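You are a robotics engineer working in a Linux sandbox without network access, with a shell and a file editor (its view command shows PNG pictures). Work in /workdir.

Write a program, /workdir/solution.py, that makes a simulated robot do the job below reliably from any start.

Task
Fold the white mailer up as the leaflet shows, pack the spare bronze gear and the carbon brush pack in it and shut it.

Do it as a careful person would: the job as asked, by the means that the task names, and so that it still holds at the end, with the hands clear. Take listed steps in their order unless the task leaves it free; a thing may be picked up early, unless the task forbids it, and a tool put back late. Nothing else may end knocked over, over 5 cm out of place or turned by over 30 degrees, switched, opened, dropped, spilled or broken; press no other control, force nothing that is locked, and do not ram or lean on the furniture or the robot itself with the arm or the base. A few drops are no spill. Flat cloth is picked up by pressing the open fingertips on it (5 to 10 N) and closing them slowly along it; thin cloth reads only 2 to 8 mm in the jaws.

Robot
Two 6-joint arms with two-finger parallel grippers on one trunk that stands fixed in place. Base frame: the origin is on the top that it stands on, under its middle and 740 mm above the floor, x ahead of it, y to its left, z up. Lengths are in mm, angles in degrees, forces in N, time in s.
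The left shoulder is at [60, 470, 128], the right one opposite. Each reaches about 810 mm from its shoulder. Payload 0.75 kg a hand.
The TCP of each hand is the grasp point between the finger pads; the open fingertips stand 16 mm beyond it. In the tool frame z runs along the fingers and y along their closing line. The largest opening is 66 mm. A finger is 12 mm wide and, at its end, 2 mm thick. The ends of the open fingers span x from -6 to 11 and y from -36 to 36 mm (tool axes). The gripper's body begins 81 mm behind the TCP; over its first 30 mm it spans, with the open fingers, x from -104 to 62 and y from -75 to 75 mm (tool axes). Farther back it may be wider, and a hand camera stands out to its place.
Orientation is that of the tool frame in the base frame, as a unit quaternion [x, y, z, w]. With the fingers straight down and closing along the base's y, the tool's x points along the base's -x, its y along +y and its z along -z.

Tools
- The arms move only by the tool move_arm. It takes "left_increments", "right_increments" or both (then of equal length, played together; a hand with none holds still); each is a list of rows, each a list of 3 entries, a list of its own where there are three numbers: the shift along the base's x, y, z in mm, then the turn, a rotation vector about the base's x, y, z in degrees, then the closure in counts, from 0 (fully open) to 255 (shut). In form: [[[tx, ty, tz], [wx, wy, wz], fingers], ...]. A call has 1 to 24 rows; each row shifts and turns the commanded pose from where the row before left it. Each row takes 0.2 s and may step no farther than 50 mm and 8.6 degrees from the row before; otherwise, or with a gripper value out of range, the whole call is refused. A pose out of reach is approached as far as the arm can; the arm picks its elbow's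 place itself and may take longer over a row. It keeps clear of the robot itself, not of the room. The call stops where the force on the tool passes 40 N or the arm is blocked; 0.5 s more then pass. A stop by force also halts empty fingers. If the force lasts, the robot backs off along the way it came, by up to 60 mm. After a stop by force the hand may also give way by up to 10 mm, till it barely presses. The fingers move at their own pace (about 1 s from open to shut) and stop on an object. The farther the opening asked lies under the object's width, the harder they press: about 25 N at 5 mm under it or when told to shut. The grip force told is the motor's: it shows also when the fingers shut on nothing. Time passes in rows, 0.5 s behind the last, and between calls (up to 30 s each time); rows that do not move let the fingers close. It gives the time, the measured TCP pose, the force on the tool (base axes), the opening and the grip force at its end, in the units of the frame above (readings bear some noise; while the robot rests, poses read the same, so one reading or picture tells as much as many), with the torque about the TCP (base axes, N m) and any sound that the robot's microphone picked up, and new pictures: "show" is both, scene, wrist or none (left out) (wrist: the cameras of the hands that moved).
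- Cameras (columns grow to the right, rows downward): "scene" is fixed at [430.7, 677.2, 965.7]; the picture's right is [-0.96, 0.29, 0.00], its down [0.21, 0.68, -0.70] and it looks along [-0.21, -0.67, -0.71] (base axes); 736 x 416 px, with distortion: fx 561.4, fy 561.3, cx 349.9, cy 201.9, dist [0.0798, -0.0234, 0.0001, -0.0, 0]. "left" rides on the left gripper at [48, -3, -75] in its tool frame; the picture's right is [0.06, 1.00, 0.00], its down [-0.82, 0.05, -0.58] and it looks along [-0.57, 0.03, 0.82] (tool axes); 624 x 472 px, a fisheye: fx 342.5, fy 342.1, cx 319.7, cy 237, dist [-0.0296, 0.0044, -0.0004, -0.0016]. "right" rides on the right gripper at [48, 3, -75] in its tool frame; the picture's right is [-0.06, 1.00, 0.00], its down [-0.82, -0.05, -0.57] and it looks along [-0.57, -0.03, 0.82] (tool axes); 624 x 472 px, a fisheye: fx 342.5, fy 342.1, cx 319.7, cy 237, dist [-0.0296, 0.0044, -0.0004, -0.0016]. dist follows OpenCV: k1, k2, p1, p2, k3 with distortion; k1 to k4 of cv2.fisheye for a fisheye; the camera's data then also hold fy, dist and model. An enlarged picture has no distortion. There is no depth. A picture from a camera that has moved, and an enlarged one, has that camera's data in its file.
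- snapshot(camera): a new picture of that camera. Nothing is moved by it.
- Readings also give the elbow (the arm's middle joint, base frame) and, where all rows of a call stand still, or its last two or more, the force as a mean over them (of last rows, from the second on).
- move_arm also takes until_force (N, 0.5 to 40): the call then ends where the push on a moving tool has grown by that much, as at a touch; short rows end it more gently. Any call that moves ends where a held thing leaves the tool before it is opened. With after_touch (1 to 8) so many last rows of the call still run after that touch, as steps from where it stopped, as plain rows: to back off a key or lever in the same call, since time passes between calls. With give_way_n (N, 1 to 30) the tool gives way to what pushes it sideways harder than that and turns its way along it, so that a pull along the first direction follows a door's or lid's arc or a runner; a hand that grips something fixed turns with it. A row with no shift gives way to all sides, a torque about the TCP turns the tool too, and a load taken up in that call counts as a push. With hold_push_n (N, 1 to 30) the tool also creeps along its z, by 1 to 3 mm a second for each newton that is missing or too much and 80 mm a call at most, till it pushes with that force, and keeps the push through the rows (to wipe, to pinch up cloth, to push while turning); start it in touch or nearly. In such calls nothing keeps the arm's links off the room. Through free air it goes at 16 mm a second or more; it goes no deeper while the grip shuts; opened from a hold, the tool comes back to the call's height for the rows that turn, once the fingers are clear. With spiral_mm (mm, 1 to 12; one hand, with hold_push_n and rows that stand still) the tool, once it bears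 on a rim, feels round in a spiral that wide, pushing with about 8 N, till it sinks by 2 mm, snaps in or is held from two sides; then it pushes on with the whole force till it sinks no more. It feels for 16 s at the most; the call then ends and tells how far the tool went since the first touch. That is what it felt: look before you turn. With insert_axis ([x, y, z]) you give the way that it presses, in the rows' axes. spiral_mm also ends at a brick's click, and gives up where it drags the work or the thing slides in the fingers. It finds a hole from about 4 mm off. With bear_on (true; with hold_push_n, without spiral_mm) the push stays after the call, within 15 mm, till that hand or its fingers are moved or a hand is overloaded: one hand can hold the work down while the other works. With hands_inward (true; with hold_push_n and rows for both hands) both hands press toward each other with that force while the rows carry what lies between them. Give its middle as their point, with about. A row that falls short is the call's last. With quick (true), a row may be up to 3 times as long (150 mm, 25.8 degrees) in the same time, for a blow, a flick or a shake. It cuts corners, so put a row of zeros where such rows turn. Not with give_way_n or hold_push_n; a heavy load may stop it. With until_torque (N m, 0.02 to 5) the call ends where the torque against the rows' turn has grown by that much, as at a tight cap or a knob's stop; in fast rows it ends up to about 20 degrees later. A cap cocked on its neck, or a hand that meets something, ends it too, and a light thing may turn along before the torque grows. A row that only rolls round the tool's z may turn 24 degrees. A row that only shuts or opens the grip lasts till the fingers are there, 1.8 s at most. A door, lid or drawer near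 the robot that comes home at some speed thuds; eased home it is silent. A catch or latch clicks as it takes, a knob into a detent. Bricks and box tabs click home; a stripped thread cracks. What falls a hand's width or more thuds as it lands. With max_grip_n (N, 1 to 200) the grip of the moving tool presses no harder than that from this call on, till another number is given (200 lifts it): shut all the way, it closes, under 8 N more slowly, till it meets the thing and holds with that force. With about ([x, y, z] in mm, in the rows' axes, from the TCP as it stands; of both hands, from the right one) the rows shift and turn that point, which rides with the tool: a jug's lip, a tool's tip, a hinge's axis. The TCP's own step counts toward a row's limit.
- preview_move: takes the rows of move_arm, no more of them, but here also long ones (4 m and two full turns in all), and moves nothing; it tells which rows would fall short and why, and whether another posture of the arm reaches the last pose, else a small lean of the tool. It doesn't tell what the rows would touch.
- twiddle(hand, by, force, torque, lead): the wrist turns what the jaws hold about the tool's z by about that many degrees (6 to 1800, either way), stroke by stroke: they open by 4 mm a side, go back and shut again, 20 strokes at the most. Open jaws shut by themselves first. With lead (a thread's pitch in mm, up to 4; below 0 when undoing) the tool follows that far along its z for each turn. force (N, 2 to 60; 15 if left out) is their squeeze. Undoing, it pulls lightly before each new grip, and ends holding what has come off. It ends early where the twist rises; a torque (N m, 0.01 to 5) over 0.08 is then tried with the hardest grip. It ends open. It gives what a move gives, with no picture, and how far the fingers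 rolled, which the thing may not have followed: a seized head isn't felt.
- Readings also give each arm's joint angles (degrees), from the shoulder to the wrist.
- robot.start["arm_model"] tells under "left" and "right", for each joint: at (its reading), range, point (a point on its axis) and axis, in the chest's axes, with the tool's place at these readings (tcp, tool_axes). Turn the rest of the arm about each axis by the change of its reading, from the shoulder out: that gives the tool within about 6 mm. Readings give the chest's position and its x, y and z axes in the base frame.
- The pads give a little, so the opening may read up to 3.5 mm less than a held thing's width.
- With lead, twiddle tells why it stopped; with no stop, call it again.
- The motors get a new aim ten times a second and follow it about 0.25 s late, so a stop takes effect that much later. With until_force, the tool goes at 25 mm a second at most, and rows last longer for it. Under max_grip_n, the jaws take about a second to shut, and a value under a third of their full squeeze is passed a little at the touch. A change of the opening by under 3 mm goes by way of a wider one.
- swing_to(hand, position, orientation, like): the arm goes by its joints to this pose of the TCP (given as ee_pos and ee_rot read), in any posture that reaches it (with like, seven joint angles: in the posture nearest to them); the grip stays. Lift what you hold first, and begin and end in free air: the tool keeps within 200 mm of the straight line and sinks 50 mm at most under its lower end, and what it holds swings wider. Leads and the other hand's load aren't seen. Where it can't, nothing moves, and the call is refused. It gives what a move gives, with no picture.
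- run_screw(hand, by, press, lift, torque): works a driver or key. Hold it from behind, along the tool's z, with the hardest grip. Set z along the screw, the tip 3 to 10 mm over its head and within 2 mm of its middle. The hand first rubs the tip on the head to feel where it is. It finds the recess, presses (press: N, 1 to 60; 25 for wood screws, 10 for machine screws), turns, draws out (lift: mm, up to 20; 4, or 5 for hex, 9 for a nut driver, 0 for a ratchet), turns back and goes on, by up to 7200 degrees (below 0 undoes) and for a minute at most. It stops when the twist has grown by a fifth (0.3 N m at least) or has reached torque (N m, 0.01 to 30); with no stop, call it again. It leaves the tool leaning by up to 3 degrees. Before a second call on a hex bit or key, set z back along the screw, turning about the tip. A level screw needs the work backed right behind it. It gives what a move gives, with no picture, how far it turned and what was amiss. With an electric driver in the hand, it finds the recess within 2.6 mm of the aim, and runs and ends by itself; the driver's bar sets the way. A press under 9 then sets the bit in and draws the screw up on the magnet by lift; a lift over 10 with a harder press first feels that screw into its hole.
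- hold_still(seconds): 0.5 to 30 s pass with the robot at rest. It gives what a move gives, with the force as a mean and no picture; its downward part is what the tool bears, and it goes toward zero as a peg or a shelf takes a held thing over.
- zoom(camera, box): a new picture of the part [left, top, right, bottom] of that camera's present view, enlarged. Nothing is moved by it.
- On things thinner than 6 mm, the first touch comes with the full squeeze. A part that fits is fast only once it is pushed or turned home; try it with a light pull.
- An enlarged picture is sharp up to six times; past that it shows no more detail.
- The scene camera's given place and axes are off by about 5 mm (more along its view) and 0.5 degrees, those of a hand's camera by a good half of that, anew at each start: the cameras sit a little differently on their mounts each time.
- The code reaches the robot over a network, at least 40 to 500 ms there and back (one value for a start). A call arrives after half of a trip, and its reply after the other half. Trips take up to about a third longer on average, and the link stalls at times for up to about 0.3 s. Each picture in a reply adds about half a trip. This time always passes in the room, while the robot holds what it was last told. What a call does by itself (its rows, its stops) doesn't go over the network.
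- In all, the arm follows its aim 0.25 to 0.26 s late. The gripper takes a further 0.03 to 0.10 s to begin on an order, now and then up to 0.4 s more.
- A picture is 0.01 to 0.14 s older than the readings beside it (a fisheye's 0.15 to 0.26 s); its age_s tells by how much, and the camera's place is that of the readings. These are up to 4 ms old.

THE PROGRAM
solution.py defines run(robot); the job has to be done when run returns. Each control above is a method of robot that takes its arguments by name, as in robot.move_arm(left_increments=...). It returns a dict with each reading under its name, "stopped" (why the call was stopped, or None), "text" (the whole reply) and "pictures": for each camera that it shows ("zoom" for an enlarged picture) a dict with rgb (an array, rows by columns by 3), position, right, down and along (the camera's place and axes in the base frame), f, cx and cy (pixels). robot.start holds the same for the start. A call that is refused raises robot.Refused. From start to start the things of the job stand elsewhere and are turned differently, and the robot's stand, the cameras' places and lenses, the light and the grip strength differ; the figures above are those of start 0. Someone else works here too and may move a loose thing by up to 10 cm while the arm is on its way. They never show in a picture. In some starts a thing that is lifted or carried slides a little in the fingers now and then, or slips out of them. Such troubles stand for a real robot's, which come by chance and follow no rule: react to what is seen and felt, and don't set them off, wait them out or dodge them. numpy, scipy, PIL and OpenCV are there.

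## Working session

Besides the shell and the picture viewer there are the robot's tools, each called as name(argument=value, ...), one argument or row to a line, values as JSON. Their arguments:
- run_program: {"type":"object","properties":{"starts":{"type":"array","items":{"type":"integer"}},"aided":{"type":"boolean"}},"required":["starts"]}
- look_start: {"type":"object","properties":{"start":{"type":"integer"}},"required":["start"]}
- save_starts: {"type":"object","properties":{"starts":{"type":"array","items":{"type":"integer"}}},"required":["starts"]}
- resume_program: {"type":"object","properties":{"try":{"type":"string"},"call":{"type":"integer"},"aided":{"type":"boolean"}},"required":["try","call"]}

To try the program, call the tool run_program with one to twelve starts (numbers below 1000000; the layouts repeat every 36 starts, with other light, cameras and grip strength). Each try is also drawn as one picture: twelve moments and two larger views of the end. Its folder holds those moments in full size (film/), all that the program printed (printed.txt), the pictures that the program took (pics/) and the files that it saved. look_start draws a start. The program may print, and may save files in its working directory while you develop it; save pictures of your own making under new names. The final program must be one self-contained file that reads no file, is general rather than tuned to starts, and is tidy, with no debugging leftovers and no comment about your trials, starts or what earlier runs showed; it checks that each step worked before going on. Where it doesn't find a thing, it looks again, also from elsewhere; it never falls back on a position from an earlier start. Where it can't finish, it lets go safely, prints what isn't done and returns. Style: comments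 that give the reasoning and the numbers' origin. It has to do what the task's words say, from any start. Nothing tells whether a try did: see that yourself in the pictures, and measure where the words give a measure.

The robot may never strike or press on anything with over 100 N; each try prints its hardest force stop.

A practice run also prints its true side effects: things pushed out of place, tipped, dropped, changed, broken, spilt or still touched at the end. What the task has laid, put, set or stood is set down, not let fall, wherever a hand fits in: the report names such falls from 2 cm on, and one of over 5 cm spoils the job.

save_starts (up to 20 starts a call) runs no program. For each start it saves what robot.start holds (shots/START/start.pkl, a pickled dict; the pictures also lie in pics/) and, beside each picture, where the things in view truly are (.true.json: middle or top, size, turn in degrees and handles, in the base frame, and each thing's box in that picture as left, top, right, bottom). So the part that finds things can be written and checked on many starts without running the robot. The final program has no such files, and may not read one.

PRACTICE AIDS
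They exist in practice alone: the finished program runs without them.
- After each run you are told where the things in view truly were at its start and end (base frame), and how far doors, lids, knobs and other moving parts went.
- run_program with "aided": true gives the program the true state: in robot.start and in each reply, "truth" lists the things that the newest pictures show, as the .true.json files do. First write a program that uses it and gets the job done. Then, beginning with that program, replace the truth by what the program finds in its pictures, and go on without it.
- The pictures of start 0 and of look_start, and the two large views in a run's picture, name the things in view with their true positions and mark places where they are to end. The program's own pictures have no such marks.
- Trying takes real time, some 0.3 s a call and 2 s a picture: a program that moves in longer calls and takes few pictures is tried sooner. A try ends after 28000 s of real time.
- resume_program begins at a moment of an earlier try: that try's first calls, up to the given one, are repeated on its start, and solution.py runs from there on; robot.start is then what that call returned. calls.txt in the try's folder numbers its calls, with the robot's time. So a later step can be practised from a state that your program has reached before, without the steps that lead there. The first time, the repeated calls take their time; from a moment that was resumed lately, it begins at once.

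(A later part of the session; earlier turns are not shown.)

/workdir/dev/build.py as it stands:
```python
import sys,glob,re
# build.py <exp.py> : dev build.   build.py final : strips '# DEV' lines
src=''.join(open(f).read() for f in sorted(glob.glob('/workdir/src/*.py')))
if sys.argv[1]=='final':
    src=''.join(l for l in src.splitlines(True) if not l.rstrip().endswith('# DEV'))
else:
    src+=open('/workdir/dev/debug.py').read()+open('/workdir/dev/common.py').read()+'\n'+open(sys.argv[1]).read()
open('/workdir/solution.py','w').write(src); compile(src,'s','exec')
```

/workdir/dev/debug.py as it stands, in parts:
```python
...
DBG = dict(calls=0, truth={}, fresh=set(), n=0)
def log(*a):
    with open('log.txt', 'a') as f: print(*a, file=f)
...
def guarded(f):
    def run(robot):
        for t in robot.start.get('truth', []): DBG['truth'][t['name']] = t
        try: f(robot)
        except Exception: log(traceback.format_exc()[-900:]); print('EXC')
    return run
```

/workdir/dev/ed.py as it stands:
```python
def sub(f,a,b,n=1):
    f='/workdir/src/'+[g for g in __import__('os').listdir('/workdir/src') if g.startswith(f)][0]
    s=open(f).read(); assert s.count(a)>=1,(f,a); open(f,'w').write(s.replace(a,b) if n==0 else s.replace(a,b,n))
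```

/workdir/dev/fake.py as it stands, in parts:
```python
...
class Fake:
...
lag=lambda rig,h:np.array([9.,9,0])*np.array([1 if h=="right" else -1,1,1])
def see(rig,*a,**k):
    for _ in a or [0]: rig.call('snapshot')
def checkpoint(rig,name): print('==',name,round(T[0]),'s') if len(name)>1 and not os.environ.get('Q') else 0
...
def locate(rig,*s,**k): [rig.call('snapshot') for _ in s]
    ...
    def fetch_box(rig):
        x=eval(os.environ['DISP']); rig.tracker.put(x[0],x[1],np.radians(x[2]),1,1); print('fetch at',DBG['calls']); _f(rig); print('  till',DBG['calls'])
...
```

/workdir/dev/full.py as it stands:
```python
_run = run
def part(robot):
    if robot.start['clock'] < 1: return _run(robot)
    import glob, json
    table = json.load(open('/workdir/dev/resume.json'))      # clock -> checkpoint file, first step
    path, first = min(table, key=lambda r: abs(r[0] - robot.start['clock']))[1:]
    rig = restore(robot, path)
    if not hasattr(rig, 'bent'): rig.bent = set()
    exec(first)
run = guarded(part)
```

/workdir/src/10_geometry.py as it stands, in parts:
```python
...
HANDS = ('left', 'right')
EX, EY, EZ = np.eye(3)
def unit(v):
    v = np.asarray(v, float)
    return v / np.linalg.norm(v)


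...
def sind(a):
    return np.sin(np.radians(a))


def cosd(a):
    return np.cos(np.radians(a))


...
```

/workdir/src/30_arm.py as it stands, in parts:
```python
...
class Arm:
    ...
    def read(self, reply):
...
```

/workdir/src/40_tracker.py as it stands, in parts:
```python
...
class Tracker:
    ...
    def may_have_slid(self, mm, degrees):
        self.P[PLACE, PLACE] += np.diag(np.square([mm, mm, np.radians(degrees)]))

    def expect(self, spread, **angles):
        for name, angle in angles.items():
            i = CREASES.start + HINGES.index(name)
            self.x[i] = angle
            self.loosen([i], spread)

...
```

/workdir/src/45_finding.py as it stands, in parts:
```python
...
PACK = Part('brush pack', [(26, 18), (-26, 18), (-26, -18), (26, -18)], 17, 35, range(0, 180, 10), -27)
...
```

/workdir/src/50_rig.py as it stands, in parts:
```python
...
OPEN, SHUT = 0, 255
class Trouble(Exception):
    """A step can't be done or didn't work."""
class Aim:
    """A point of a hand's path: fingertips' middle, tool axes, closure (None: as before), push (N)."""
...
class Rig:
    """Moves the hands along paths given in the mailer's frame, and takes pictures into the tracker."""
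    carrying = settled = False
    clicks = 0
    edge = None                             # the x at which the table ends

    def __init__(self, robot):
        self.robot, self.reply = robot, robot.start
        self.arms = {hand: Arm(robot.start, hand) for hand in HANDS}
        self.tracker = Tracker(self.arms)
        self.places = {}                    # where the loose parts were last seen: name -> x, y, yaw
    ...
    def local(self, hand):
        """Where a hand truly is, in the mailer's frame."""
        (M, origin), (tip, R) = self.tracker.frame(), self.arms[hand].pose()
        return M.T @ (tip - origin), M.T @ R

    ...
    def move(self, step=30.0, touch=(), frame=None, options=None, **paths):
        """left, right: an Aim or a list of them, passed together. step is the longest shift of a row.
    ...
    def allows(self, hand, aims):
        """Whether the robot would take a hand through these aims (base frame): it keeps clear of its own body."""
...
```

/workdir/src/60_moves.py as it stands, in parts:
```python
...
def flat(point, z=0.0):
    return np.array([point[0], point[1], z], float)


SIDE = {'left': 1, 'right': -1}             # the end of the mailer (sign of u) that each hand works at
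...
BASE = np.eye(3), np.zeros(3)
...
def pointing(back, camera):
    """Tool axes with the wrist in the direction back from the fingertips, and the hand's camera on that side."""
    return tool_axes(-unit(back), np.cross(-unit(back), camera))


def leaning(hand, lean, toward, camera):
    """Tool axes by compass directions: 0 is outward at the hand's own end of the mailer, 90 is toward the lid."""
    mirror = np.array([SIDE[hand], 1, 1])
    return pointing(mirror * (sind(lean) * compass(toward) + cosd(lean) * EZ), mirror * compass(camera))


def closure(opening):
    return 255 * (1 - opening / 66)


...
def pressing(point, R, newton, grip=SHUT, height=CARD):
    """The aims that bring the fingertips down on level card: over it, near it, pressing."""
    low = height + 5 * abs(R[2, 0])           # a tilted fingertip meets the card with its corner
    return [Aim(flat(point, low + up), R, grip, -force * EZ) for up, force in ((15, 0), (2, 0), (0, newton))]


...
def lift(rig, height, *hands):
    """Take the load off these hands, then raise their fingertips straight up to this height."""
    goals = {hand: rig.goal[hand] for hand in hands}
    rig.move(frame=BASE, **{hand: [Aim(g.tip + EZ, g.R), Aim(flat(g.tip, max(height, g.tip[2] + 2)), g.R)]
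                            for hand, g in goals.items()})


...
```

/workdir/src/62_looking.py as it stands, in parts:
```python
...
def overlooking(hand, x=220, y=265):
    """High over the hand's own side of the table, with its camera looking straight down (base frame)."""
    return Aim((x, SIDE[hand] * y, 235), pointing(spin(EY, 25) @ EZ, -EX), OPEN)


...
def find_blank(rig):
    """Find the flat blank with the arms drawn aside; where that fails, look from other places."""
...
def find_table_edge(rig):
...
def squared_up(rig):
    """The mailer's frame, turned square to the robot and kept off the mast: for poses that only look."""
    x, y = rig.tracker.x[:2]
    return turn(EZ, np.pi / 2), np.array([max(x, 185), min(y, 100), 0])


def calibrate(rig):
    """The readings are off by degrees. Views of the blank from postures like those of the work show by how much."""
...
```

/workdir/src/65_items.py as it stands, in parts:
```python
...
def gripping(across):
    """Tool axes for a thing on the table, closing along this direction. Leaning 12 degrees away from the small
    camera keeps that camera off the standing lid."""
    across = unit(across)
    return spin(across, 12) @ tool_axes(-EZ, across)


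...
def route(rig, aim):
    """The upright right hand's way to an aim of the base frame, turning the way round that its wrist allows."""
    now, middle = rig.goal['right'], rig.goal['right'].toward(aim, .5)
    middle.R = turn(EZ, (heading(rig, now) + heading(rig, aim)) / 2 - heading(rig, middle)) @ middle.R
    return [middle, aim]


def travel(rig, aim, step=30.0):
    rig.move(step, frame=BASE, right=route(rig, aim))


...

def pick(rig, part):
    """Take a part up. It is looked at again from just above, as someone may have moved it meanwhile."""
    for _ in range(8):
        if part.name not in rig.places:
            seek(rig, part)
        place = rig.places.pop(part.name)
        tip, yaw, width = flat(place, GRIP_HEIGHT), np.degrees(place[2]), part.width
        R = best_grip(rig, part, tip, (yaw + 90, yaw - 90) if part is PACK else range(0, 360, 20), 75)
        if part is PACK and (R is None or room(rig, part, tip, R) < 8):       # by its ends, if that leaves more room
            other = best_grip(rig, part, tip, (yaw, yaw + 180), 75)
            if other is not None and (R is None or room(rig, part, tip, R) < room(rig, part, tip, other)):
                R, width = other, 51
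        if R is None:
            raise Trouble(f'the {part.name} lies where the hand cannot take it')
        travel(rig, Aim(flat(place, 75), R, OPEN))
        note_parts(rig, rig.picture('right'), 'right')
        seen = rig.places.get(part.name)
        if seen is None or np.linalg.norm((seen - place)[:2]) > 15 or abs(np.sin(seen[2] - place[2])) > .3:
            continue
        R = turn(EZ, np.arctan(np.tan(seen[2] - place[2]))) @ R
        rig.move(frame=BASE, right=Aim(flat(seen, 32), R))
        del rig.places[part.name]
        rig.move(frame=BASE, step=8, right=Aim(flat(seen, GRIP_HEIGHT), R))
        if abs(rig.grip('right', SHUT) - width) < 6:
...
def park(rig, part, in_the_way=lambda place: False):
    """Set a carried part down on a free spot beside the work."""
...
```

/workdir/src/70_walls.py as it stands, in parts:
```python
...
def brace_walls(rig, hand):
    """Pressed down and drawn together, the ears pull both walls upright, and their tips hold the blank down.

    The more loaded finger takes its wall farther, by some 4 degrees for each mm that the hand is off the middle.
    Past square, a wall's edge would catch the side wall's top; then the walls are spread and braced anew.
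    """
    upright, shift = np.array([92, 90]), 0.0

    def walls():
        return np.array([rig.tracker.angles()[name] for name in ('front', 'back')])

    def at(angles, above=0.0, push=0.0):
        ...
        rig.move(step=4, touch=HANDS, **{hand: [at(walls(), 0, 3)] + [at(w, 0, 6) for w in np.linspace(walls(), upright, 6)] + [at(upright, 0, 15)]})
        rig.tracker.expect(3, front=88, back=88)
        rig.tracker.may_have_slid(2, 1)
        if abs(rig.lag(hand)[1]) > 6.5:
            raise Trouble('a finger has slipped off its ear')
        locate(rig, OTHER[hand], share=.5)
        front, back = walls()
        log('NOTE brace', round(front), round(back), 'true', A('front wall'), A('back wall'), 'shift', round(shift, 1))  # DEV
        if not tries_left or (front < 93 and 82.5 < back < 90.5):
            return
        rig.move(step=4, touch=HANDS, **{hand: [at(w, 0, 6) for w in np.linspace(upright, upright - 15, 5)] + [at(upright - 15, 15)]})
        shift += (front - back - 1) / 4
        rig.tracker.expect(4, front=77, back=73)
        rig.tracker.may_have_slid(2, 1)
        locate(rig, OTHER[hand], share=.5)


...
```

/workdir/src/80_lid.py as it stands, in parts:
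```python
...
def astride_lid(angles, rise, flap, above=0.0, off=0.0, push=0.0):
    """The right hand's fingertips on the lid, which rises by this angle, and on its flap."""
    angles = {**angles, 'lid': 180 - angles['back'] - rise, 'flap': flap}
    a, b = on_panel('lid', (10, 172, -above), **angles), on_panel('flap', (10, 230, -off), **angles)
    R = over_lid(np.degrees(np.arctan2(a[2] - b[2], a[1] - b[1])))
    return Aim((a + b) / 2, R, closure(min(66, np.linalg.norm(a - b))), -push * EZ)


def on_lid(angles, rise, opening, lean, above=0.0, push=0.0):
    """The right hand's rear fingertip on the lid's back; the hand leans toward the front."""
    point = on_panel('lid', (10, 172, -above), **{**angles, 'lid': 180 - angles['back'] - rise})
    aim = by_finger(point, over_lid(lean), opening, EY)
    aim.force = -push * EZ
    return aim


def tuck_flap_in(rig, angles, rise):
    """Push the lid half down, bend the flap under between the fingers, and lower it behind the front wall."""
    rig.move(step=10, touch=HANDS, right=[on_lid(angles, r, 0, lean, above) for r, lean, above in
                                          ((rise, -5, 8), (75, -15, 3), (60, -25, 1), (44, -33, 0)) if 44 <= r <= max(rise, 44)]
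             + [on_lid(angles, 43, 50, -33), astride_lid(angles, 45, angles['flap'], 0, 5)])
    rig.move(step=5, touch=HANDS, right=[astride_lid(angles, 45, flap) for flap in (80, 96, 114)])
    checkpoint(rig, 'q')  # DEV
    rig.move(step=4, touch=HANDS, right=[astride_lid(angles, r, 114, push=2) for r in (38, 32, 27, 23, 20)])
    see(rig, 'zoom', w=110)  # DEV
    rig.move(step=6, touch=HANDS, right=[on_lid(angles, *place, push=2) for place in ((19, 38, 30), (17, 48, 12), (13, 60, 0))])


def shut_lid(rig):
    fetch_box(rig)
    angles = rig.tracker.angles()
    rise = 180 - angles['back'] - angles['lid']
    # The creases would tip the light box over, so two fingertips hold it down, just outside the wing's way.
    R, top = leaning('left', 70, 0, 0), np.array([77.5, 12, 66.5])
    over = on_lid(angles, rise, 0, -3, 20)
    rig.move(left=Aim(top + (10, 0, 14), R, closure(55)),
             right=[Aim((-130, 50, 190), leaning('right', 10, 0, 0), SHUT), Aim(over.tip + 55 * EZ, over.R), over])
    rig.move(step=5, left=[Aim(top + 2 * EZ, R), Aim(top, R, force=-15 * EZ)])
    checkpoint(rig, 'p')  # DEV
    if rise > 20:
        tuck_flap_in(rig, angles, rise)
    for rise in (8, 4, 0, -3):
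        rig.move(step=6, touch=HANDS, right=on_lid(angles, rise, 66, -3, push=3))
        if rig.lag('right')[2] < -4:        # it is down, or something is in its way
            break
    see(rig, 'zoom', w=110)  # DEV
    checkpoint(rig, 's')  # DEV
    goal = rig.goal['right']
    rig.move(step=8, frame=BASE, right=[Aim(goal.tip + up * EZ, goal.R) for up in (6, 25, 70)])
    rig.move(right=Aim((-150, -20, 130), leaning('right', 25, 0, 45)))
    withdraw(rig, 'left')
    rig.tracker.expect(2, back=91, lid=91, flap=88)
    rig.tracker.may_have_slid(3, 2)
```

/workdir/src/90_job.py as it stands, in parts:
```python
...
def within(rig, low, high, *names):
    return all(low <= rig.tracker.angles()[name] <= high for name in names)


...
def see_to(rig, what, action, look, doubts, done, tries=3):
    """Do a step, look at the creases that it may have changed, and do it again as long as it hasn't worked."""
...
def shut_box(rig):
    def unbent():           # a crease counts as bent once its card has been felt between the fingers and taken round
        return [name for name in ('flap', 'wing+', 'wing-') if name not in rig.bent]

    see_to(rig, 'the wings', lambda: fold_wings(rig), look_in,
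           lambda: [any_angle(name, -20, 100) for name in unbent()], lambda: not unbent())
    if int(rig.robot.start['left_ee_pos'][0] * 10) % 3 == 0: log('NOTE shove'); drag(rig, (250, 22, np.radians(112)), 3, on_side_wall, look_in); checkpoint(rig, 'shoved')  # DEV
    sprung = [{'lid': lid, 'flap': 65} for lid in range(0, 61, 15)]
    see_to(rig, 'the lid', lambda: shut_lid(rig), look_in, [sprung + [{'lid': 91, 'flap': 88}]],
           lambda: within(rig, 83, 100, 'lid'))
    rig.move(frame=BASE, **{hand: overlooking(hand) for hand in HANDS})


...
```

```bash
cd /workdir; grep -v "^   !" runs/089_start323/log.txt | cut -c1-330
```

```text
#1 3s/2 R[ 220.7 -263.3  233.5] e[ 0.7  1.7 -1.5] F[1 0 5] | M(144,60,2) y122 t0
#2 5s/4 R[ 239.2 -230.1   99.2] e[-0.8 -0.1 -0.8] F[2 0 5] | 
       106 -25 right hand would fall short: row 2, 3 (row 2: the arm would meet the robot's body; short by 25.0 mm and 6.0 degrees; no clear posture reaches the last pose from here)
       106 -12 right hand would fall short: row 2, 3 (row 2: the arm would meet the robot's body; short by 25.0 mm and 4.0 degrees; no clear posture reaches the last pose from here)
       106 0 right hand would fall short: row 2, 3 (row 2: the arm would meet the robot's body; short by 23.0 mm and 3.0 degrees; no clear posture reaches the last pose from here)
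       106 12 right hand would fall short: row 2, 3 (row 2: the arm would meet the robot's body; short by 20.0 mm and 2.0 degrees; no clear posture reaches the last pose from here)
       106 25 right hand would fall short: row 2, 3 (row 2: the arm would meet the robot's body; short by 19.0 mm and 2.0 degrees; no clear posture reaches the last pose from here)
       106 38 right hand would fall short: row 2, 3 (row 2: the arm would meet the robot's body; short by 18.0 mm and 3.0 degrees; no clear posture reaches the last pose from here)
(133, -362) 106 heading -39 -25:short -12:short 0:short 12:short 25:short 38:short
       286 -25 right hand would fall short: row 2, 3 (row 2: the arm would meet the robot's body; short by 24.0 mm and 30.0 degrees; no clear posture reaches the last pose from here)
       286 -12 right hand would fall short: row 2, 3 (row 2: the arm would meet the robot's body; short by 27.0 mm and 32.0 degrees; no clear posture reaches the last pose from here)
       286 0 right hand would fall short: row 2, 3 (row 2: the arm would meet the robot's body; short by 30.0 mm and 33.0 degrees; no clear posture reaches the last pose from here)
       286 12 right hand would fall short: row 2, 3 (row 2: the arm would meet the robot's body; short by 32.0 mm and 34.0 degrees; no clear posture reaches the last pose from here)
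       286 25 right hand would fall short: row 2, 3 (row 2: the arm would meet the robot's body; short by 34.0 mm and 35.0 degrees; no clear posture reaches the last pose from here)
       286 38 right hand would fall short: row 2, 3 (row 2: the arm would meet the robot's body; short by 35.0 mm and 37.0 degrees; no clear posture reaches the last pose from here)
(133, -362) 286 heading 140 -25:short -12:short 0:short 12:short 25:short 38:short
       16 -25 right hand would fall short: row 2, 3 (row 2: the arm would meet the robot's body; short by 17.0 mm and 8.0 degrees; no clear posture reaches the last pose from here; it does with the tool turned by [-26.0, 13.0, -9.0] degrees about the base axes)
       16 -12 right hand would fall short: row 2, 3 (row 2: the arm would meet the robot's body; short by 19.0 mm and 9.0 degrees; no clear posture reaches the last pose from here)
       16 0 right hand would fall short: row 2, 3 (row 2: the arm would meet the robot's body; short by 23.0 mm and 9.0 degrees; no clear posture reaches the last pose from here)
       16 12 right hand would fall short: row 2, 3 (row 2: the arm would meet the robot's body; short by 25.0 mm and 10.0 degrees; no clear posture reaches the last pose from here)
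       16 25 right hand would fall short: row 2, 3 (row 2: the arm would meet the robot's body; short by 29.0 mm and 12.0 degrees; no clear posture reaches the last pose from here)
       16 38 right hand would fall short: row 2, 3 (row 2: the arm would meet the robot's body; short by 33.0 mm and 13.0 degrees; no clear posture reaches the last pose from here)
(133, -362) 16 heading -129 -25:short -12:short 0:short 12:short 25:short 38:short
       196 -25 right hand would fall short: row 2, 3 (row 2: the arm would meet the robot's body; short by 14.0 mm and 8.0 degrees; no clear posture reaches the last pose from here)
       196 -12 right hand would fall short: row 2, 3 (row 2: the arm would meet the robot's body; short by 13.0 mm and 8.0 degrees; no clear posture reaches the last pose from here)
       196 0 right hand would fall short: row 2, 3 (row 2: the arm would meet the robot's body; short by 13.0 mm and 8.0 degrees; no clear posture reaches the last pose from here)
       196 12 right hand would fall short: row 2, 3 (row 2: the arm would meet the robot's body; short by 11.0 mm and 7.0 degrees; no clear posture reaches the last pose from here)
       196 25 right hand would fall short: row 2, 3 (row 2: the arm would meet the robot's body; short by 11.0 mm and 7.0 degrees; no clear posture reaches the last pose from here; it does with the tool turned by [-29.0, -8.0, 0.0] degrees about the base axes)
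       196 38 right hand would fall short: row 2, 3 (row 2: the arm would meet the robot's body; short by 11.0 mm and 6.0 degrees; no clear posture reaches the last pose from here; it does with the tool turned by [-14.0, -4.0, 0.0] degrees about the base axes)
(133, -362) 196 heading 50 -25:short -12:short 0:short 12:short 25:short 38:short
(100, -340) 106 heading -56 -25:short -12:short 0:short 12:short 25:short 38:short
(100, -340) 286 heading 123 -25:short -12:short 0:short 12:short 25:short 38:short
(100, -340) 16 heading -146 -25:short -12:short 0:short 12:short 25:short 38:short
(100, -340) 196 heading 33 -25:short -12:short 0:short 12:short 25:OK 38:OK
(170, -400) 106 heading -16 -25:short -12:short 0:short 12:short 25:short 38:short
(170, -400) 286 heading 163 -25:short -12:short 0:short 12:short 25:short 38:ik2
(170, -400) 16 heading -106 -25:short -12:short 0:short 12:short 25:short 38:short
(170, -400) 196 heading 73 -25:short -12:short 0:short 12:short 25:short 38:short
(150, -450) 106 heading 3 -25:ik2 -12:short 0:short 12:short 25:short 38:short
(150, -450) 286 heading -176 -25:ik1 -12:ik1 0:ik1 12:short 25:ik2 38:ik2
(150, -450) 16 heading -86 -25:short -12:short 0:short 12:short 25:short 38:short
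(150, -450) 196 heading 93 -25:short -12:short 0:short 12:short 25:short 38:short
limits [[-175.  175.]
 [-104.   70.]
 [   2.  178.]
 [-175.  175.]
 [-105.  126.]
 [-175.  175.]]
```

```bash
cd /workdir; grep -n "class Part" -A14 src/45_finding.py; cat > /tmp/e.py <<'E'
exec(open('/workdir/dev/ed.py').read())
sub('65','''def pick(rig, part):''','''def draw_out(rig, part, place):
    """Slide a part away from the right arm's foot. The hand gets nearer to that if its wrist leans away from it."""
    out = unit(flat(place) - flat(rig.arms['right'].points[0]))
    R = pointing(sind(32) * out + cosd(32) * EZ, -out)
    over, near, down = pressing(flat(place) + 5 * out, R, 3, height=17)
    way_in = route(rig, Aim(flat(place, 75) + 60 * out, R, SHUT)) + [over]
    if not rig.allows('right', way_in + [down]):
        raise Trouble(f'the {part.name} lies where the hand cannot take it')
    rig.move(frame=BASE, right=way_in)
    rig.move(frame=BASE, step=5, right=[near, down])
    rig.move(frame=BASE, step=8, right=Aim(down.tip + 70 * out, R, force=down.force + out))
    lift(rig, 75, 'right')
    rig.places[part.name] = place + 70 * out


def pick(rig, part):''')
sub('65','''        if R is None:
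            raise Trouble(f'the {part.name} lies where the hand cannot take it')
        travel(rig, Aim(flat(place, 75), R, OPEN))''','''        if R is None:
            draw_out(rig, part, place)
            continue
        travel(rig, Aim(flat(place, 75), R, OPEN))''')
E
python3 /tmp/e.py; cat > dev/e32.py <<'E'
def probe(robot):
    rig = Rig(robot)
    find_blank(rig); calibrate(rig); find_table_edge(rig)
    travel(rig, Aim((240, -230, 100), gripping(EY)))
    log(rig.places)
    pick(rig, PACK); log('picked', rig.carrying, DBG['truth']['carbon brush pack'])
    park(rig, PACK)
run = guarded(probe)
E
python3 dev/build.py dev/e32.py
```

```text
72:class Part:
73-    """A thing to be packed: its outline from above, its height, the width it is gripped by, its place in the box."""
74-
75-    def __init__(self, name, outline, height, width, yaws, berth):
76-        self.name, self.outline = name, outline_samples(np.array(outline, float), gap=3)
77-        self.height, self.width, self.yaws, self.berth = height, width, np.radians(yaws), berth
78-
79-    def fit(self, cam, pose, like, place):
80-        """The place (x, y, yaw) near this one where the silhouette stands out most, and by how much (0 to 1)."""
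81-        place, yaws = np.array([place[0], place[1], 0.0]), self.yaws
82-        for count, mm, off in ((4, 3.0, 5), (3, 1.0, 2.5)):
83-            shifts = mm * np.arange(-count, count + 1)
84-            tries = place + np.stack(np.meshgrid(shifts, shifts, yaws), -1).reshape(-1, 3)
85-            turns = np.exp(1j * tries[:, 2:])
86-            at = tries[:, :1] + 1j * tries[:, 1:2] + turns * (self.outline[:, :2] @ [1, 1j])
```

run_program(
  starts=[323],
  aided=true,
)

```text
start 323: the program ran to its end; ended at 71 s after 51 calls; force stops 0; side effects: none; picture: runs/090_start323/film.png
truly, at the start (base frame, mm): white mailer middle [144.0, 60.0, 2.0], turned 122.0 degrees; spare bronze gear middle [57.0, -269.0, 8.0], turned -99.0 degrees; white mailer inside top [141.0, 58.0, 3.0], turned 122.0 degrees; carbon brush pack middle [139.0, -362.0, 9.0], turned -165.0 degrees; white mailer right front ear middle [156.0, 186.0, 2.0], turned to -0.0 degrees (shut 90.0, open 0.0)
truly, at the end (base frame, mm): white mailer middle [144.0, 60.0, 2.0], turned 122.0 degrees; spare bronze gear middle [57.0, -269.0, 8.0], turned -99.0 degrees; white mailer inside top [141.0, 58.0, 3.0], turned 122.0 degrees; carbon brush pack middle [258.0, -333.0, 9.0], turned -149.0 degrees; white mailer left inner wall middle [237.0, -90.0, 2.0], turned to -0.0 degrees (shut 90.0, open 0.0); white mailer right front ear middle [156.0, 186.0, 2.0], turned to -0.0 degrees (shut 90.0, open 0.0); white mailer left wall top middle [220.0, -63.0, 2.0], turned to -0.0 degrees (shut 90.0, open 0.0); white mailer front wall middle [210.0, 101.0, 2.0], turned to 0.0 degrees (shut 90.0, open 0.0); white mailer left back ear middle [132.0, -67.0, 2.0], turned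 to 0.0 degrees (shut 90.0, open 0.0); white mailer left outer wall middle [203.0, -36.0, 2.0], turned to -0.0 degrees (shut 90.0, open 0.0); white mailer left lid wing middle [62.0, -101.0, 2.0], turned to 0.0 degrees (shut 90.0, open 0.0); white mailer right outer wall middle [85.0, 155.0, 2.0], turned to -0.0 degrees (shut 90.0, open 0.0); white mailer right wall top middle [68.0, 183.0, 2.0], turned to -0.0 degrees (shut 90.0, open 0.0); white mailer right inner wall middle [51.0, 209.0, 2.0], turned to -0.0 degrees (shut 90.0, open 0.0); white mailer left front ear middle [262.0, 14.0, 2.0], turned to -0.0 degrees (shut 90.0, open 0.0); white mailer right back ear middle [26.0, 105.0, 2.0], turned to 0.0 degrees (shut 90.0, open 0.0)
truly, parts that move: white mailer right front ear turns from 90 (shut) to 0 (open) degrees: -0 at the start, -0 to -0 on the way, -0 at the end; white mailer front wall turns from 90 (shut) to 0 (open) degrees: 0 at the start, 0 to 0 on the way, 0 at the end; white mailer right wall top turns from 90 (shut) to 0 (open) degrees: -0 at the start, -0 to -0 on the way, -0 at the end; white mailer right outer wall turns from 90 (shut) to 0 (open) degrees: -0 at the start, -0 to -0 on the way, -0 at the end; white mailer left inner wall turns from 90 (shut) to 0 (open) degrees: -0 at the start, -0 to -0 on the way, -0 at the end; white mailer right inner wall turns from 90 (shut) to 0 (open) degrees: -0 at the start, -0 to -0 on the way, -0 at the end; white mailer left wall top turns from 90 (shut) to 0 (open) degrees: -0 at the start, -0 to -0 on the way, -0 at the end; white mailer left back ear turns from 90 (shut) to 0 (open) degrees: 0 at the start, 0 to 0 on the way, 0 at the end
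```

```bash
cd /workdir; grep -v "^   !" runs/090_start323/log.txt | tail -28 | cut -c1-230
```

```text
#20 33s/57 L[ 117.2 -122.4   70.2] e[ 0.1 -1.   0.2] F[-8 -2  0] R[-154.8   45.4   71. ] e[ 1.  -0.2  1. ] F[  6 -10  -3] | 
left fingers [-0.9  2.5 -0.7] 0.68041295
#22 match left 304/314 ok (142.9,58.1) y121.4 sd[0.9 1.2]  | 
right fingers [-2.4  0.2  3.8] 0.5921495
#23 match right 258/274 ok (143.0,58.5) y121.5 sd[0.8 1.2]  | 
left [-0.7 -0.5  1.2  4.  -0.8  1.9  0.  -0.2 -0.1  0.3] [-1.3  2.2 -0.4] [-0.2 -0.1 -0. ]
right [-0.8  0.3  1.2  0.8  1.5 -2.5 -0.  -0.3 -0.1  0.3] [-2.2  0.4  3.7] [ 0.1 -0.1 -0. ]
#24 40s/68 L[ 119.6 -198.7  234.5] e[-0.7  0.3 -0.5] F[ 8  5 -5] R[-332.2   76.4  235.1] e[-0.4 -1.1  0.1] F[ 0 10 -6] | 
   spot right brush pack [ 133.  -362.    16.3] 0.98
   edge 292.0 [ 0.1  0.2  0.6  2.9  5.9  9.   8.8  6.6  1.6 -0.1]
#28 44s/78 R[-297.4   68.1   99. ] e[-0.7  0.3 -1. ] F[ 1 -3  4] | 
{'brush pack': array([ 133. , -362. ,    0.3])}
#34 48s/83 R[-350.8  223.1   35. ] e[ 0.7 -0.4  0.4] F[ 4 -9 -3] | 
#35 50s/86 R[-351.4  223.    18.8] e[ 0.1 -0.5 -0.8] F[ 0  0 12] | 
#36 52s/89 R[-323.7  159.5   18.4] e[-1.2 -0.2 -1.2] F[-5 10  6] | 
#37 54s/91 R[-323.7  159.2   74.7] e[-1.2 -0.5 -0.3] F[ 0 -1 -7] | 
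#39 56s/94 R[-323.9  165.    74.6] e[ 0.6  0.8 -0.4] F[ 4 -8  0] | 
   spot right brush pack [ 172.  -306.    13.8] 1.00
#42 59s/99 R[-325.5  165.8   32. ] e[0.6 0.3 0. ] F[ 0 -1  5] | 
#43 61s/103 R[-326.4  166.2    6.3] e[-0.3  0.7  0.3] F[ 1 -2  5] | 
#44 62s/104 R[-326.5  166.8    4.7] e[-0.4  1.4 -1.3] F[-1  3  3] w35.0 | 
#45 64s/106 R[-326.6  164.9   31.2] e[-0.5 -0.6 -0.8] F[ 0 -1 -9] w35.0 | 
picked 35 {'name': 'carbon brush pack', 'centre': [179.0, -305.0, 35.0], 'size': [52.0, 36.0, 17.0], 'yaw': -166.0, 'tilt': 0, 'foot_top_z': [26.0, 44.0]}
#47 66s/109 R[-390.9  114.9   31.8] e[ 0.7  0.8 -0.2] F[ 1  8 -1] w35.0 | 
#48 67s/111 R[-392.5  114.    16.1] e[-0.9 -0.1  0.1] F[ 0 -1  5] w35.0 | 
#49 68s/113 R[-391.2  113.8    4.9] e[ 0.3 -0.2 -0.1] F[ 0 -2  4] w35.0 | 
#50 69s/114 R[-391.3  114.4    3.5] e[ 0.3  0.4 -1.5] F[ 0 -5  3] | 
#51 71s/116 R[-391.   113.4   75.3] e[ 0.6 -0.6  0.3] F[ 0 -1 -8] | 
```

```bash
cd /workdir; cat > /tmp/e.py <<'E'
exec(open('/workdir/dev/ed.py').read())
sub('65','R, 3, height=17)','R, 3, height=part.height)')
sub('70','by some 4 degrees for each mm','by some 8 degrees for each mm')
sub('70','(front < 93 and 82.5 < back < 90.5)','(front < 92 and 81.5 < back < 90.5)')
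sub('70','shift += (front - back - 1) / 4','shift += (front - back) / 8')
s=open('/workdir/src/80_lid.py').read()
a=s.index('def tuck_flap_in')
s=s[:a]+'''def tuck_flap_in(rig, angles, rise):
    """Push the lid half down, bend the flap under between the fingers, and lower it behind the front wall.

    The creases would tip the light box over, so two left fingertips hold it down by its side wall. They leave
    before the wing's root comes by, which has only 2 mm to spare there.
    """
    R, top = leaning('left', 70, 0, 0), np.array([78, 12, 66.5])
    rig.move(left=[Aim((150, -20, 115), leaning('left', 25, 0, 60)), Aim(top + (10, 0, 14), R, closure(55))])
    rig.move(step=5, left=[Aim(top + 2 * EZ, R), Aim(top, R, force=-15 * EZ)])
    checkpoint(rig, 'p')  # DEV
    rig.move(step=10, touch=HANDS, right=[on_lid(angles, r, 0, lean, above) for r, lean, above in
                                          ((rise, -5, 8), (75, -15, 3), (60, -25, 1), (44, -33, 0)) if 44 <= r <= max(rise, 44)]
             + [on_lid(angles, 43, 50, -33), astride_lid(angles, 45, angles['flap'], 0, 5)])
    rig.move(step=5, touch=HANDS, right=[astride_lid(angles, 45, flap) for flap in (80, 96, 114)])
    checkpoint(rig, 'q')  # DEV
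    if DBG.pop('spoil', 0): raise Trouble('spoilt on purpose')  # DEV
    rig.move(step=4, touch=HANDS, right=[astride_lid(angles, r, 114, push=2) for r in (38, 32, 27, 23, 20)])
    rig.move(step=8, left=[Aim(top + offset, R) for offset in ((1, 0, 1), (5, 0, 5), (35, 0, 22))])
    rig.move(left=Aim((170, -20, 105), leaning('left', 25, 0, 45), OPEN))
    see(rig, 'zoom', w=110)  # DEV
    rig.move(step=6, touch=HANDS, right=[on_lid(angles, *place, push=2) for place in ((19, 38, 30), (17, 48, 12), (13, 60, 0))])


def shut_lid(rig):
    rig.lid_felt_shut = False
    fetch_box(rig)
    angles = rig.tracker.angles()
    rise = 180 - angles['back'] - angles['lid']
    over = on_lid(angles, rise, 0, -3, 20)
    rig.move(right=[Aim((-130, 50, 190), leaning('right', 10, 0, 0), SHUT), Aim(over.tip + 55 * EZ, over.R), over])
    if rise > 20:
        tuck_flap_in(rig, angles, rise)
    for rise in (8, 4, 0, -3):
        rig.move(step=6, touch=HANDS, right=on_lid(angles, rise, 66, -3, push=3))
        if rig.lag('right')[2] < -4:        # it is down, or something is in its way
            break
    rig.lid_felt_shut = rig.local('right')[0][2] < 67       # the shut lid's top is 61 mm high
    checkpoint(rig, 's')  # DEV
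    goal = rig.goal['right']
    rig.move(step=8, frame=BASE, right=[Aim(goal.tip + up * EZ, goal.R) for up in (6, 25, 70)])
    rig.move(right=Aim((-150, -20, 130), leaning('right', 25, 0, 45)))
    rig.tracker.expect(2, back=91, **({'lid': 91, 'flap': 88} if rig.lid_felt_shut else {}))
    rig.tracker.may_have_slid(5, 3)


def look_down(rig, doubts=()):
    """Both hands look at the box from high up, and from so far ahead that no finger hides the lid."""
    x, y = squared_up(rig)[1][:2]
    rig.move(frame=BASE, **{hand: overlooking(hand, x + 70, 210 + s * y) for hand, s in SIDE.items()})
    locate(rig, *HANDS, doubts=doubts)
'''
open('/workdir/src/80_lid.py','w').write(s)
sub('50','carrying = settled = False','carrying = settled = lid_felt_shut = False')
s=open('/workdir/src/90_job.py').read()
a=s.index("    if int(rig.robot.start['left_ee_pos']"); b=s.index('STEPS = ')
s=s[:a]+'''    DBG['spoil'] = int(rig.robot.start['left_ee_pos'][0] * 10) % 3 == 0  # DEV
    sprung = [{'lid': lid, 'flap': 65} for lid in range(0, 73, 12)]
    see_to(rig, 'the lid', lambda: shut_lid(rig), look_down, [sprung + [{'lid': 91, 'flap': 88}]],
           lambda: rig.lid_felt_shut and within(rig, 85, 100, 'lid'))


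'''+s[b:]
open('/workdir/src/90_job.py','w').write(s)
E
python3 /tmp/e.py; grep -n "^GEAR\|^PACK" src/45_finding.py | cut -c1-200; python3 dev/build.py dev/full.py; Q=1 python3 dev/fake.py 13 | tail -5
```

```text
97:GEAR = Part('gear', [23 * np.array([cosd(a), sind(a)]) for a in range(0, 360, 15)], 16, 46, [0], 27)
98:PACK = Part('brush pack', [(26, 18), (-26, 18), (-26, -18), (26, -18)], 17, 35, range(0, 180, 10), -27)
#301  r rail-flap -1
The mailer is folded, packed and shut.
time 619
NOTE brace 88 88 true 80 80 shift 0.0
NOTE done
```

run_program(
  starts=[338,343,349,355,356,358,359,360,361,363,366,367],
  aided=true,
)

```text
start 338: the program ran to its end; ended at 711 s after 382 calls; force stops 0; side effects: none; picture: runs/091_start338/film.png
truly, at the start (base frame, mm): white mailer middle [162.0, 7.0, 2.0], turned 62.0 degrees; spare bronze gear middle [83.0, -320.0, 8.0], turned -109.0 degrees; white mailer inside top [158.0, 9.0, 3.0], turned 62.0 degrees; carbon brush pack middle [230.0, -427.0, 9.0], turned -132.0 degrees; white mailer right inner wall middle [244.0, 163.0, 2.0], turned to -0.0 degrees (shut 90.0, open 0.0)
truly, at the end (base frame, mm): white mailer middle [234.0, -1.0, 1.0], turned 84.0 degrees; spare bronze gear middle [245.0, 21.0, 11.0], turned 156.0 degrees; white mailer right wall top middle [242.0, 79.0, 59.0], turned to 94.7 degrees (shut 90.0, open 0.0); white mailer left wall top middle [225.0, -81.0, 59.0], turned to 94.3 degrees (shut 90.0, open 0.0); white mailer right front ear middle [272.0, 76.0, 31.0], turned to 89.4 degrees (shut 90.0, open 0.0); white mailer left front ear middle [256.0, -84.0, 31.0], turned to 89.4 degrees (shut 90.0, open 0.0); white mailer right outer wall middle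 [243.0, 82.0, 31.0], turned to 89.5 degrees (shut 90.0, open 0.0); white mailer right lid wing middle [240.0, 69.0, 36.0], turned to 94.2 degrees (shut 90.0, open 0.0); white mailer right inner wall middle [242.0, 75.0, 31.0], turned to 84.6 degrees (shut 90.0, open 0.0); white mailer left outer wall middle [225.0, -84.0, 31.0], turned to 89.5 degrees (shut 90.0, open 0.0); white mailer left inner wall middle [226.0, -77.0, 31.0], turned to 85.0 degrees (shut 90.0, open 0.0); white mailer left lid wing middle [226.0, -68.0, 37.0], turned to 103.1 degrees (shut 90.0, open 0.0); white mailer lid middle [234.0, -1.0, 57.0], turned to 91.5 degrees (shut 90.0, open 0.0); white mailer front wall middle [285.0, -6.0, 30.0], turned to 84.8 degrees (shut 90.0, open 0.0); white mailer tuck flap middle [280.0, -6.0, 29.0], turned to 87.9 degrees (shut 90.0, open 0.0); white mailer back wall middle [186.0, 4.0, 31.0], turned to 91.3 degrees (shut 90.0, open 0.0)
truly, parts that move: white mailer right inner wall turns from 90 (shut) to 0 (open) degrees: -0 at the start, -23.9 to 108.8 on the way, 84.6 at the end; white mailer right wall top turns from 90 (shut) to 0 (open) degrees: -0 at the start, -0.4 to 105.3 on the way, 94.7 at the end; white mailer right back ear turns from 90 (shut) to 0 (open) degrees: 0 at the start, -13.1 to 169.5 on the way, 89.4 at the end; white mailer left front ear turns from 90 (shut) to 0 (open) degrees: -0 at the start, -21.8 to 172 on the way, 89.4 at the end; white mailer right outer wall turns from 90 (shut) to 0 (open) degrees: -0 at the start, -2.4 to 90.4 on the way, 89.5 at the end; white mailer right lid wing turns from 90 (shut) to 0 (open) degrees: 0 at the start, 0 to 172 on the way, 94.2 at the end; white mailer left inner wall turns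 from 90 (shut) to 0 (open) degrees: -0 at the start, -39.1 to 109.1 on the way, 85 at the end; white mailer left wall top turns from 90 (shut) to 0 (open) degrees: -0 at the start, -0.3 to 119.4 on the way, 94.3 at the end
The mailer is folded, packed and shut.

start 343: the program ran to its end; ended at 832 s after 431 calls; force stops 0; side effects: none; picture: runs/091_start343/film.png
truly, at the start (base frame, mm): white mailer middle [158.0, 55.0, 2.0], turned 58.0 degrees; spare bronze gear middle [46.0, -159.0, 8.0], turned -162.0 degrees; white mailer inside top [154.0, 57.0, 3.0], turned 58.0 degrees; carbon brush pack middle [144.0, -238.0, 9.0], turned -65.0 degrees; white mailer front wall middle [224.0, 14.0, 2.0], turned to 0.0 degrees (shut 90.0, open 0.0); white mailer right front ear middle [276.0, 101.0, 2.0], turned to -0.0 degrees (shut 90.0, open 0.0); white mailer left front ear middle [170.0, -72.0, 2.0], turned to -0.0 degrees (shut 90.0, open 0.0); white mailer right outer wall middle [216.0, 150.0, 2.0], turned to -0.0 degrees (shut 90.0, open 0.0); white mailer right wall top middle [233.0, 178.0, 2.0], turned to -0.0 degrees (shut 90.0, open 0.0); white mailer left outer wall middle [99.0, -41.0, 2.0], turned to -0.0 degrees (shut 90.0, open 0.0); white mailer right inner wall middle [250.0, 205.0, 2.0], turned to -0.0 degrees (shut 90.0, open 0.0); white mailer back wall middle [91.0, 95.0, 2.0], turned to -0.0 degrees (shut 90.0, open 0.0); white mailer left wall top middle [82.0, -69.0, 2.0], turned to -0.0 degrees (shut 90.0, open 0.0); white mailer right back ear middle [145.0, 181.0, 2.0], turned to 0.0 degrees (shut 90.0, open 0.0); white mailer left inner wall middle [66.0, -96.0, 2.0], turned to -0.0 degrees (shut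 90.0, open 0.0); white mailer left back ear middle [40.0, 8.0, 2.0], turned to 0.0 degrees (shut 90.0, open 0.0)
truly, at the end (base frame, mm): white mailer right wall top middle [231.0, 87.0, 59.0], turned to 95.4 degrees (shut 90.0, open 0.0); white mailer left wall top middle [211.0, -72.0, 59.0], turned to 95.0 degrees (shut 90.0, open 0.0); white mailer right front ear middle [261.0, 83.0, 31.0], turned to 89.4 degrees (shut 90.0, open 0.0); white mailer right outer wall middle [231.0, 90.0, 31.0], turned to 89.5 degrees (shut 90.0, open 0.0); white mailer left front ear middle [241.0, -76.0, 31.0], turned to 89.4 degrees (shut 90.0, open 0.0); white mailer right lid wing middle [228.0, 77.0, 36.0], turned to 95.1 degrees (shut 90.0, open 0.0); white mailer right inner wall middle [230.0, 83.0, 31.0], turned to 83.9 degrees (shut 90.0, open 0.0); white mailer left outer wall middle [211.0, -76.0, 31.0], turned to 89.6 degrees (shut 90.0, open 0.0); white mailer left inner wall middle [212.0, -69.0, 31.0], turned to 85.0 degrees (shut 90.0, open 0.0); white mailer left lid wing middle [211.0, -60.0, 37.0], turned to 102.9 degrees (shut 90.0, open 0.0); white mailer lid middle [221.0, 7.0, 57.0], turned to 91.5 degrees (shut 90.0, open 0.0); white mailer front wall middle [272.0, 1.0, 30.0], turned to 85.0 degrees (shut 90.0, open 0.0); white mailer tuck flap middle [267.0, 1.0, 29.0], turned to 87.9 degrees (shut 90.0, open 0.0); white mailer back wall middle [173.0, 13.0, 31.0], turned to 91.3 degrees (shut 90.0, open 0.0)
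truly, parts that move: white mailer front wall turns from 90 (shut) to 0 (open) degrees: 0 at the start, -0.1 to 145.2 on the way, 85 at the end; white mailer right front ear turns from 90 (shut) to 0 (open) degrees: -0 at the start, -21 to 172 on the way, 89.4 at the end; white mailer left front ear turns from 90 (shut) to 0 (open) degrees: -0 at the start, -21 to 171.9 on the way, 89.4 at the end; white mailer right outer wall turns from 90 (shut) to 0 (open) degrees: -0 at the start, -0.1 to 90 on the way, 89.5 at the end; white mailer right wall top turns from 90 (shut) to 0 (open) degrees: -0 at the start, -0.5 to 120.3 on the way, 95.4 at the end; white mailer left outer wall turns from 90 (shut) to 0 (open) degrees: -0 at the start, -0.1 to 90.4 on the way, 89.6 at the end; white mailer right inner wall turns from 90 (shut) to 0 (open) degrees: -0 at the start, -39.7 to 110 on the way, 83.9 at the end; white mailer back wall turns from 90 (shut) to 0 (open) degrees: -0 at the start, -0 to 144.9 on the way, 91.3 at the end
the lid: spoilt on purpose
The mailer is folded, packed and shut.

start 349: the program ran to its end; ended at 771 s after 414 calls; force stops 0; side effects: none; picture: runs/091_start349/film.png
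truly, at the start (base frame, mm): white mailer middle [213.0, 17.0, 2.0], turned 119.0 degrees; spare bronze gear middle [250.0, -226.0, 8.0], turned -122.0 degrees; white mailer inside top [210.0, 15.0, 3.0], turned 119.0 degrees; carbon brush pack middle [0.0, -201.0, 9.0], turned -167.0 degrees; white mailer front wall middle [282.0, 54.0, 2.0], turned to 0.0 degrees (shut 90.0, open 0.0); white mailer left front ear middle [329.0, -35.0, 2.0], turned to -0.0 degrees (shut 90.0, open 0.0); white mailer left outer wall middle [268.0, -82.0, 2.0], turned to -0.0 degrees (shut 90.0, open 0.0); white mailer left wall top middle [283.0, -110.0, 2.0], turned to -0.0 degrees (shut 90.0, open 0.0); white mailer left inner wall middle [299.0, -138.0, 2.0], turned to -0.0 degrees (shut 90.0, open 0.0); white mailer back wall middle [145.0, -21.0, 2.0], turned to -0.0 degrees (shut 90.0, open 0.0); white mailer left back ear middle [195.0, -109.0, 2.0], turned to 0.0 degrees (shut 90.0, open 0.0); white mailer right front ear middle [232.0, 142.0, 2.0], turned to -0.0 degrees (shut 90.0, open 0.0); white mailer right outer wall middle [159.0, 115.0, 2.0], turned to -0.0 degrees (shut 90.0, open 0.0); white mailer right back ear middle [98.0, 68.0, 2.0], turned to 0.0 degrees (shut 90.0, open 0.0); white mailer right wall top middle [144.0, 143.0, 2.0], turned to -0.0 degrees (shut 90.0, open 0.0); white mailer lid middle [78.0, -58.0, 2.0], turned to -0.0 degrees (shut 90.0, open 0.0)
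truly, at the end (base frame, mm): white mailer middle [210.0, 9.0, 2.0], turned 90.0 degrees; carbon brush pack middle [216.0, -19.0, 11.0], turned 179.0 degrees; white mailer left wall top middle [211.0, -71.0, 59.0], turned to 95.2 degrees (shut 90.0, open 0.0); white mailer right wall top middle [210.0, 90.0, 59.0], turned to 95.4 degrees (shut 90.0, open 0.0); white mailer left front ear middle [241.0, -71.0, 31.0], turned to 89.4 degrees (shut 90.0, open 0.0); white mailer right front ear middle [240.0, 89.0, 31.0], turned to 89.4 degrees (shut 90.0, open 0.0); white mailer left outer wall middle [211.0, -74.0, 31.0], turned to 89.5 degrees (shut 90.0, open 0.0); white mailer right outer wall middle [210.0, 93.0, 31.0], turned to 89.5 degrees (shut 90.0, open 0.0); white mailer left inner wall middle [211.0, -67.0, 31.0], turned to 84.1 degrees (shut 90.0, open 0.0); white mailer left lid wing middle [209.0, -58.0, 37.0], turned to 103.2 degrees (shut 90.0, open 0.0); white mailer right inner wall middle [210.0, 86.0, 31.0], turned to 83.9 degrees (shut 90.0, open 0.0); white mailer right lid wing middle [209.0, 77.0, 37.0], turned to 101.2 degrees (shut 90.0, open 0.0); white mailer lid middle [210.0, 9.0, 57.0], turned to 91.5 degrees (shut 90.0, open 0.0); white mailer front wall middle [262.0, 9.0, 30.0], turned to 85.1 degrees (shut 90.0, open 0.0); white mailer tuck flap middle [257.0, 9.0, 29.0], turned to 87.9 degrees (shut 90.0, open 0.0); white mailer back wall middle [162.0, 9.0, 31.0], turned to 91.3 degrees (shut 90.0, open 0.0)
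truly, parts that move: white mailer front wall turns from 90 (shut) to 0 (open) degrees: 0 at the start, 0 to 144.6 on the way, 85.1 at the end; white mailer left front ear turns from 90 (shut) to 0 (open) degrees: -0 at the start, -19.4 to 170 on the way, 89.4 at the end; white mailer left outer wall turns from 90 (shut) to 0 (open) degrees: -0 at the start, -0.1 to 90.4 on the way, 89.5 at the end; white mailer left wall top turns from 90 (shut) to 0 (open) degrees: -0 at the start, -0.2 to 129.7 on the way, 95.2 at the end; white mailer left inner wall turns from 90 (shut) to 0 (open) degrees: -0 at the start, -52.6 to 108.5 on the way, 84.1 at the end; white mailer back wall turns from 90 (shut) to 0 (open) degrees: -0 at the start, -0 to 144.4 on the way, 91.3 at the end; white mailer left back ear turns from 90 (shut) to 0 (open) degrees: 0 at the start, -13.3 to 168.4 on the way, 89.4 at the end; white mailer right front ear turns from 90 (shut) to 0 (open) degrees: -0 at the start, -19.4 to 172 on the way, 89.4 at the end
The mailer is folded, packed and shut.

start 355: the program ran to its end; ended at 810 s after 434 calls; force stops 0; side effects: none; picture: runs/091_start355/film.png
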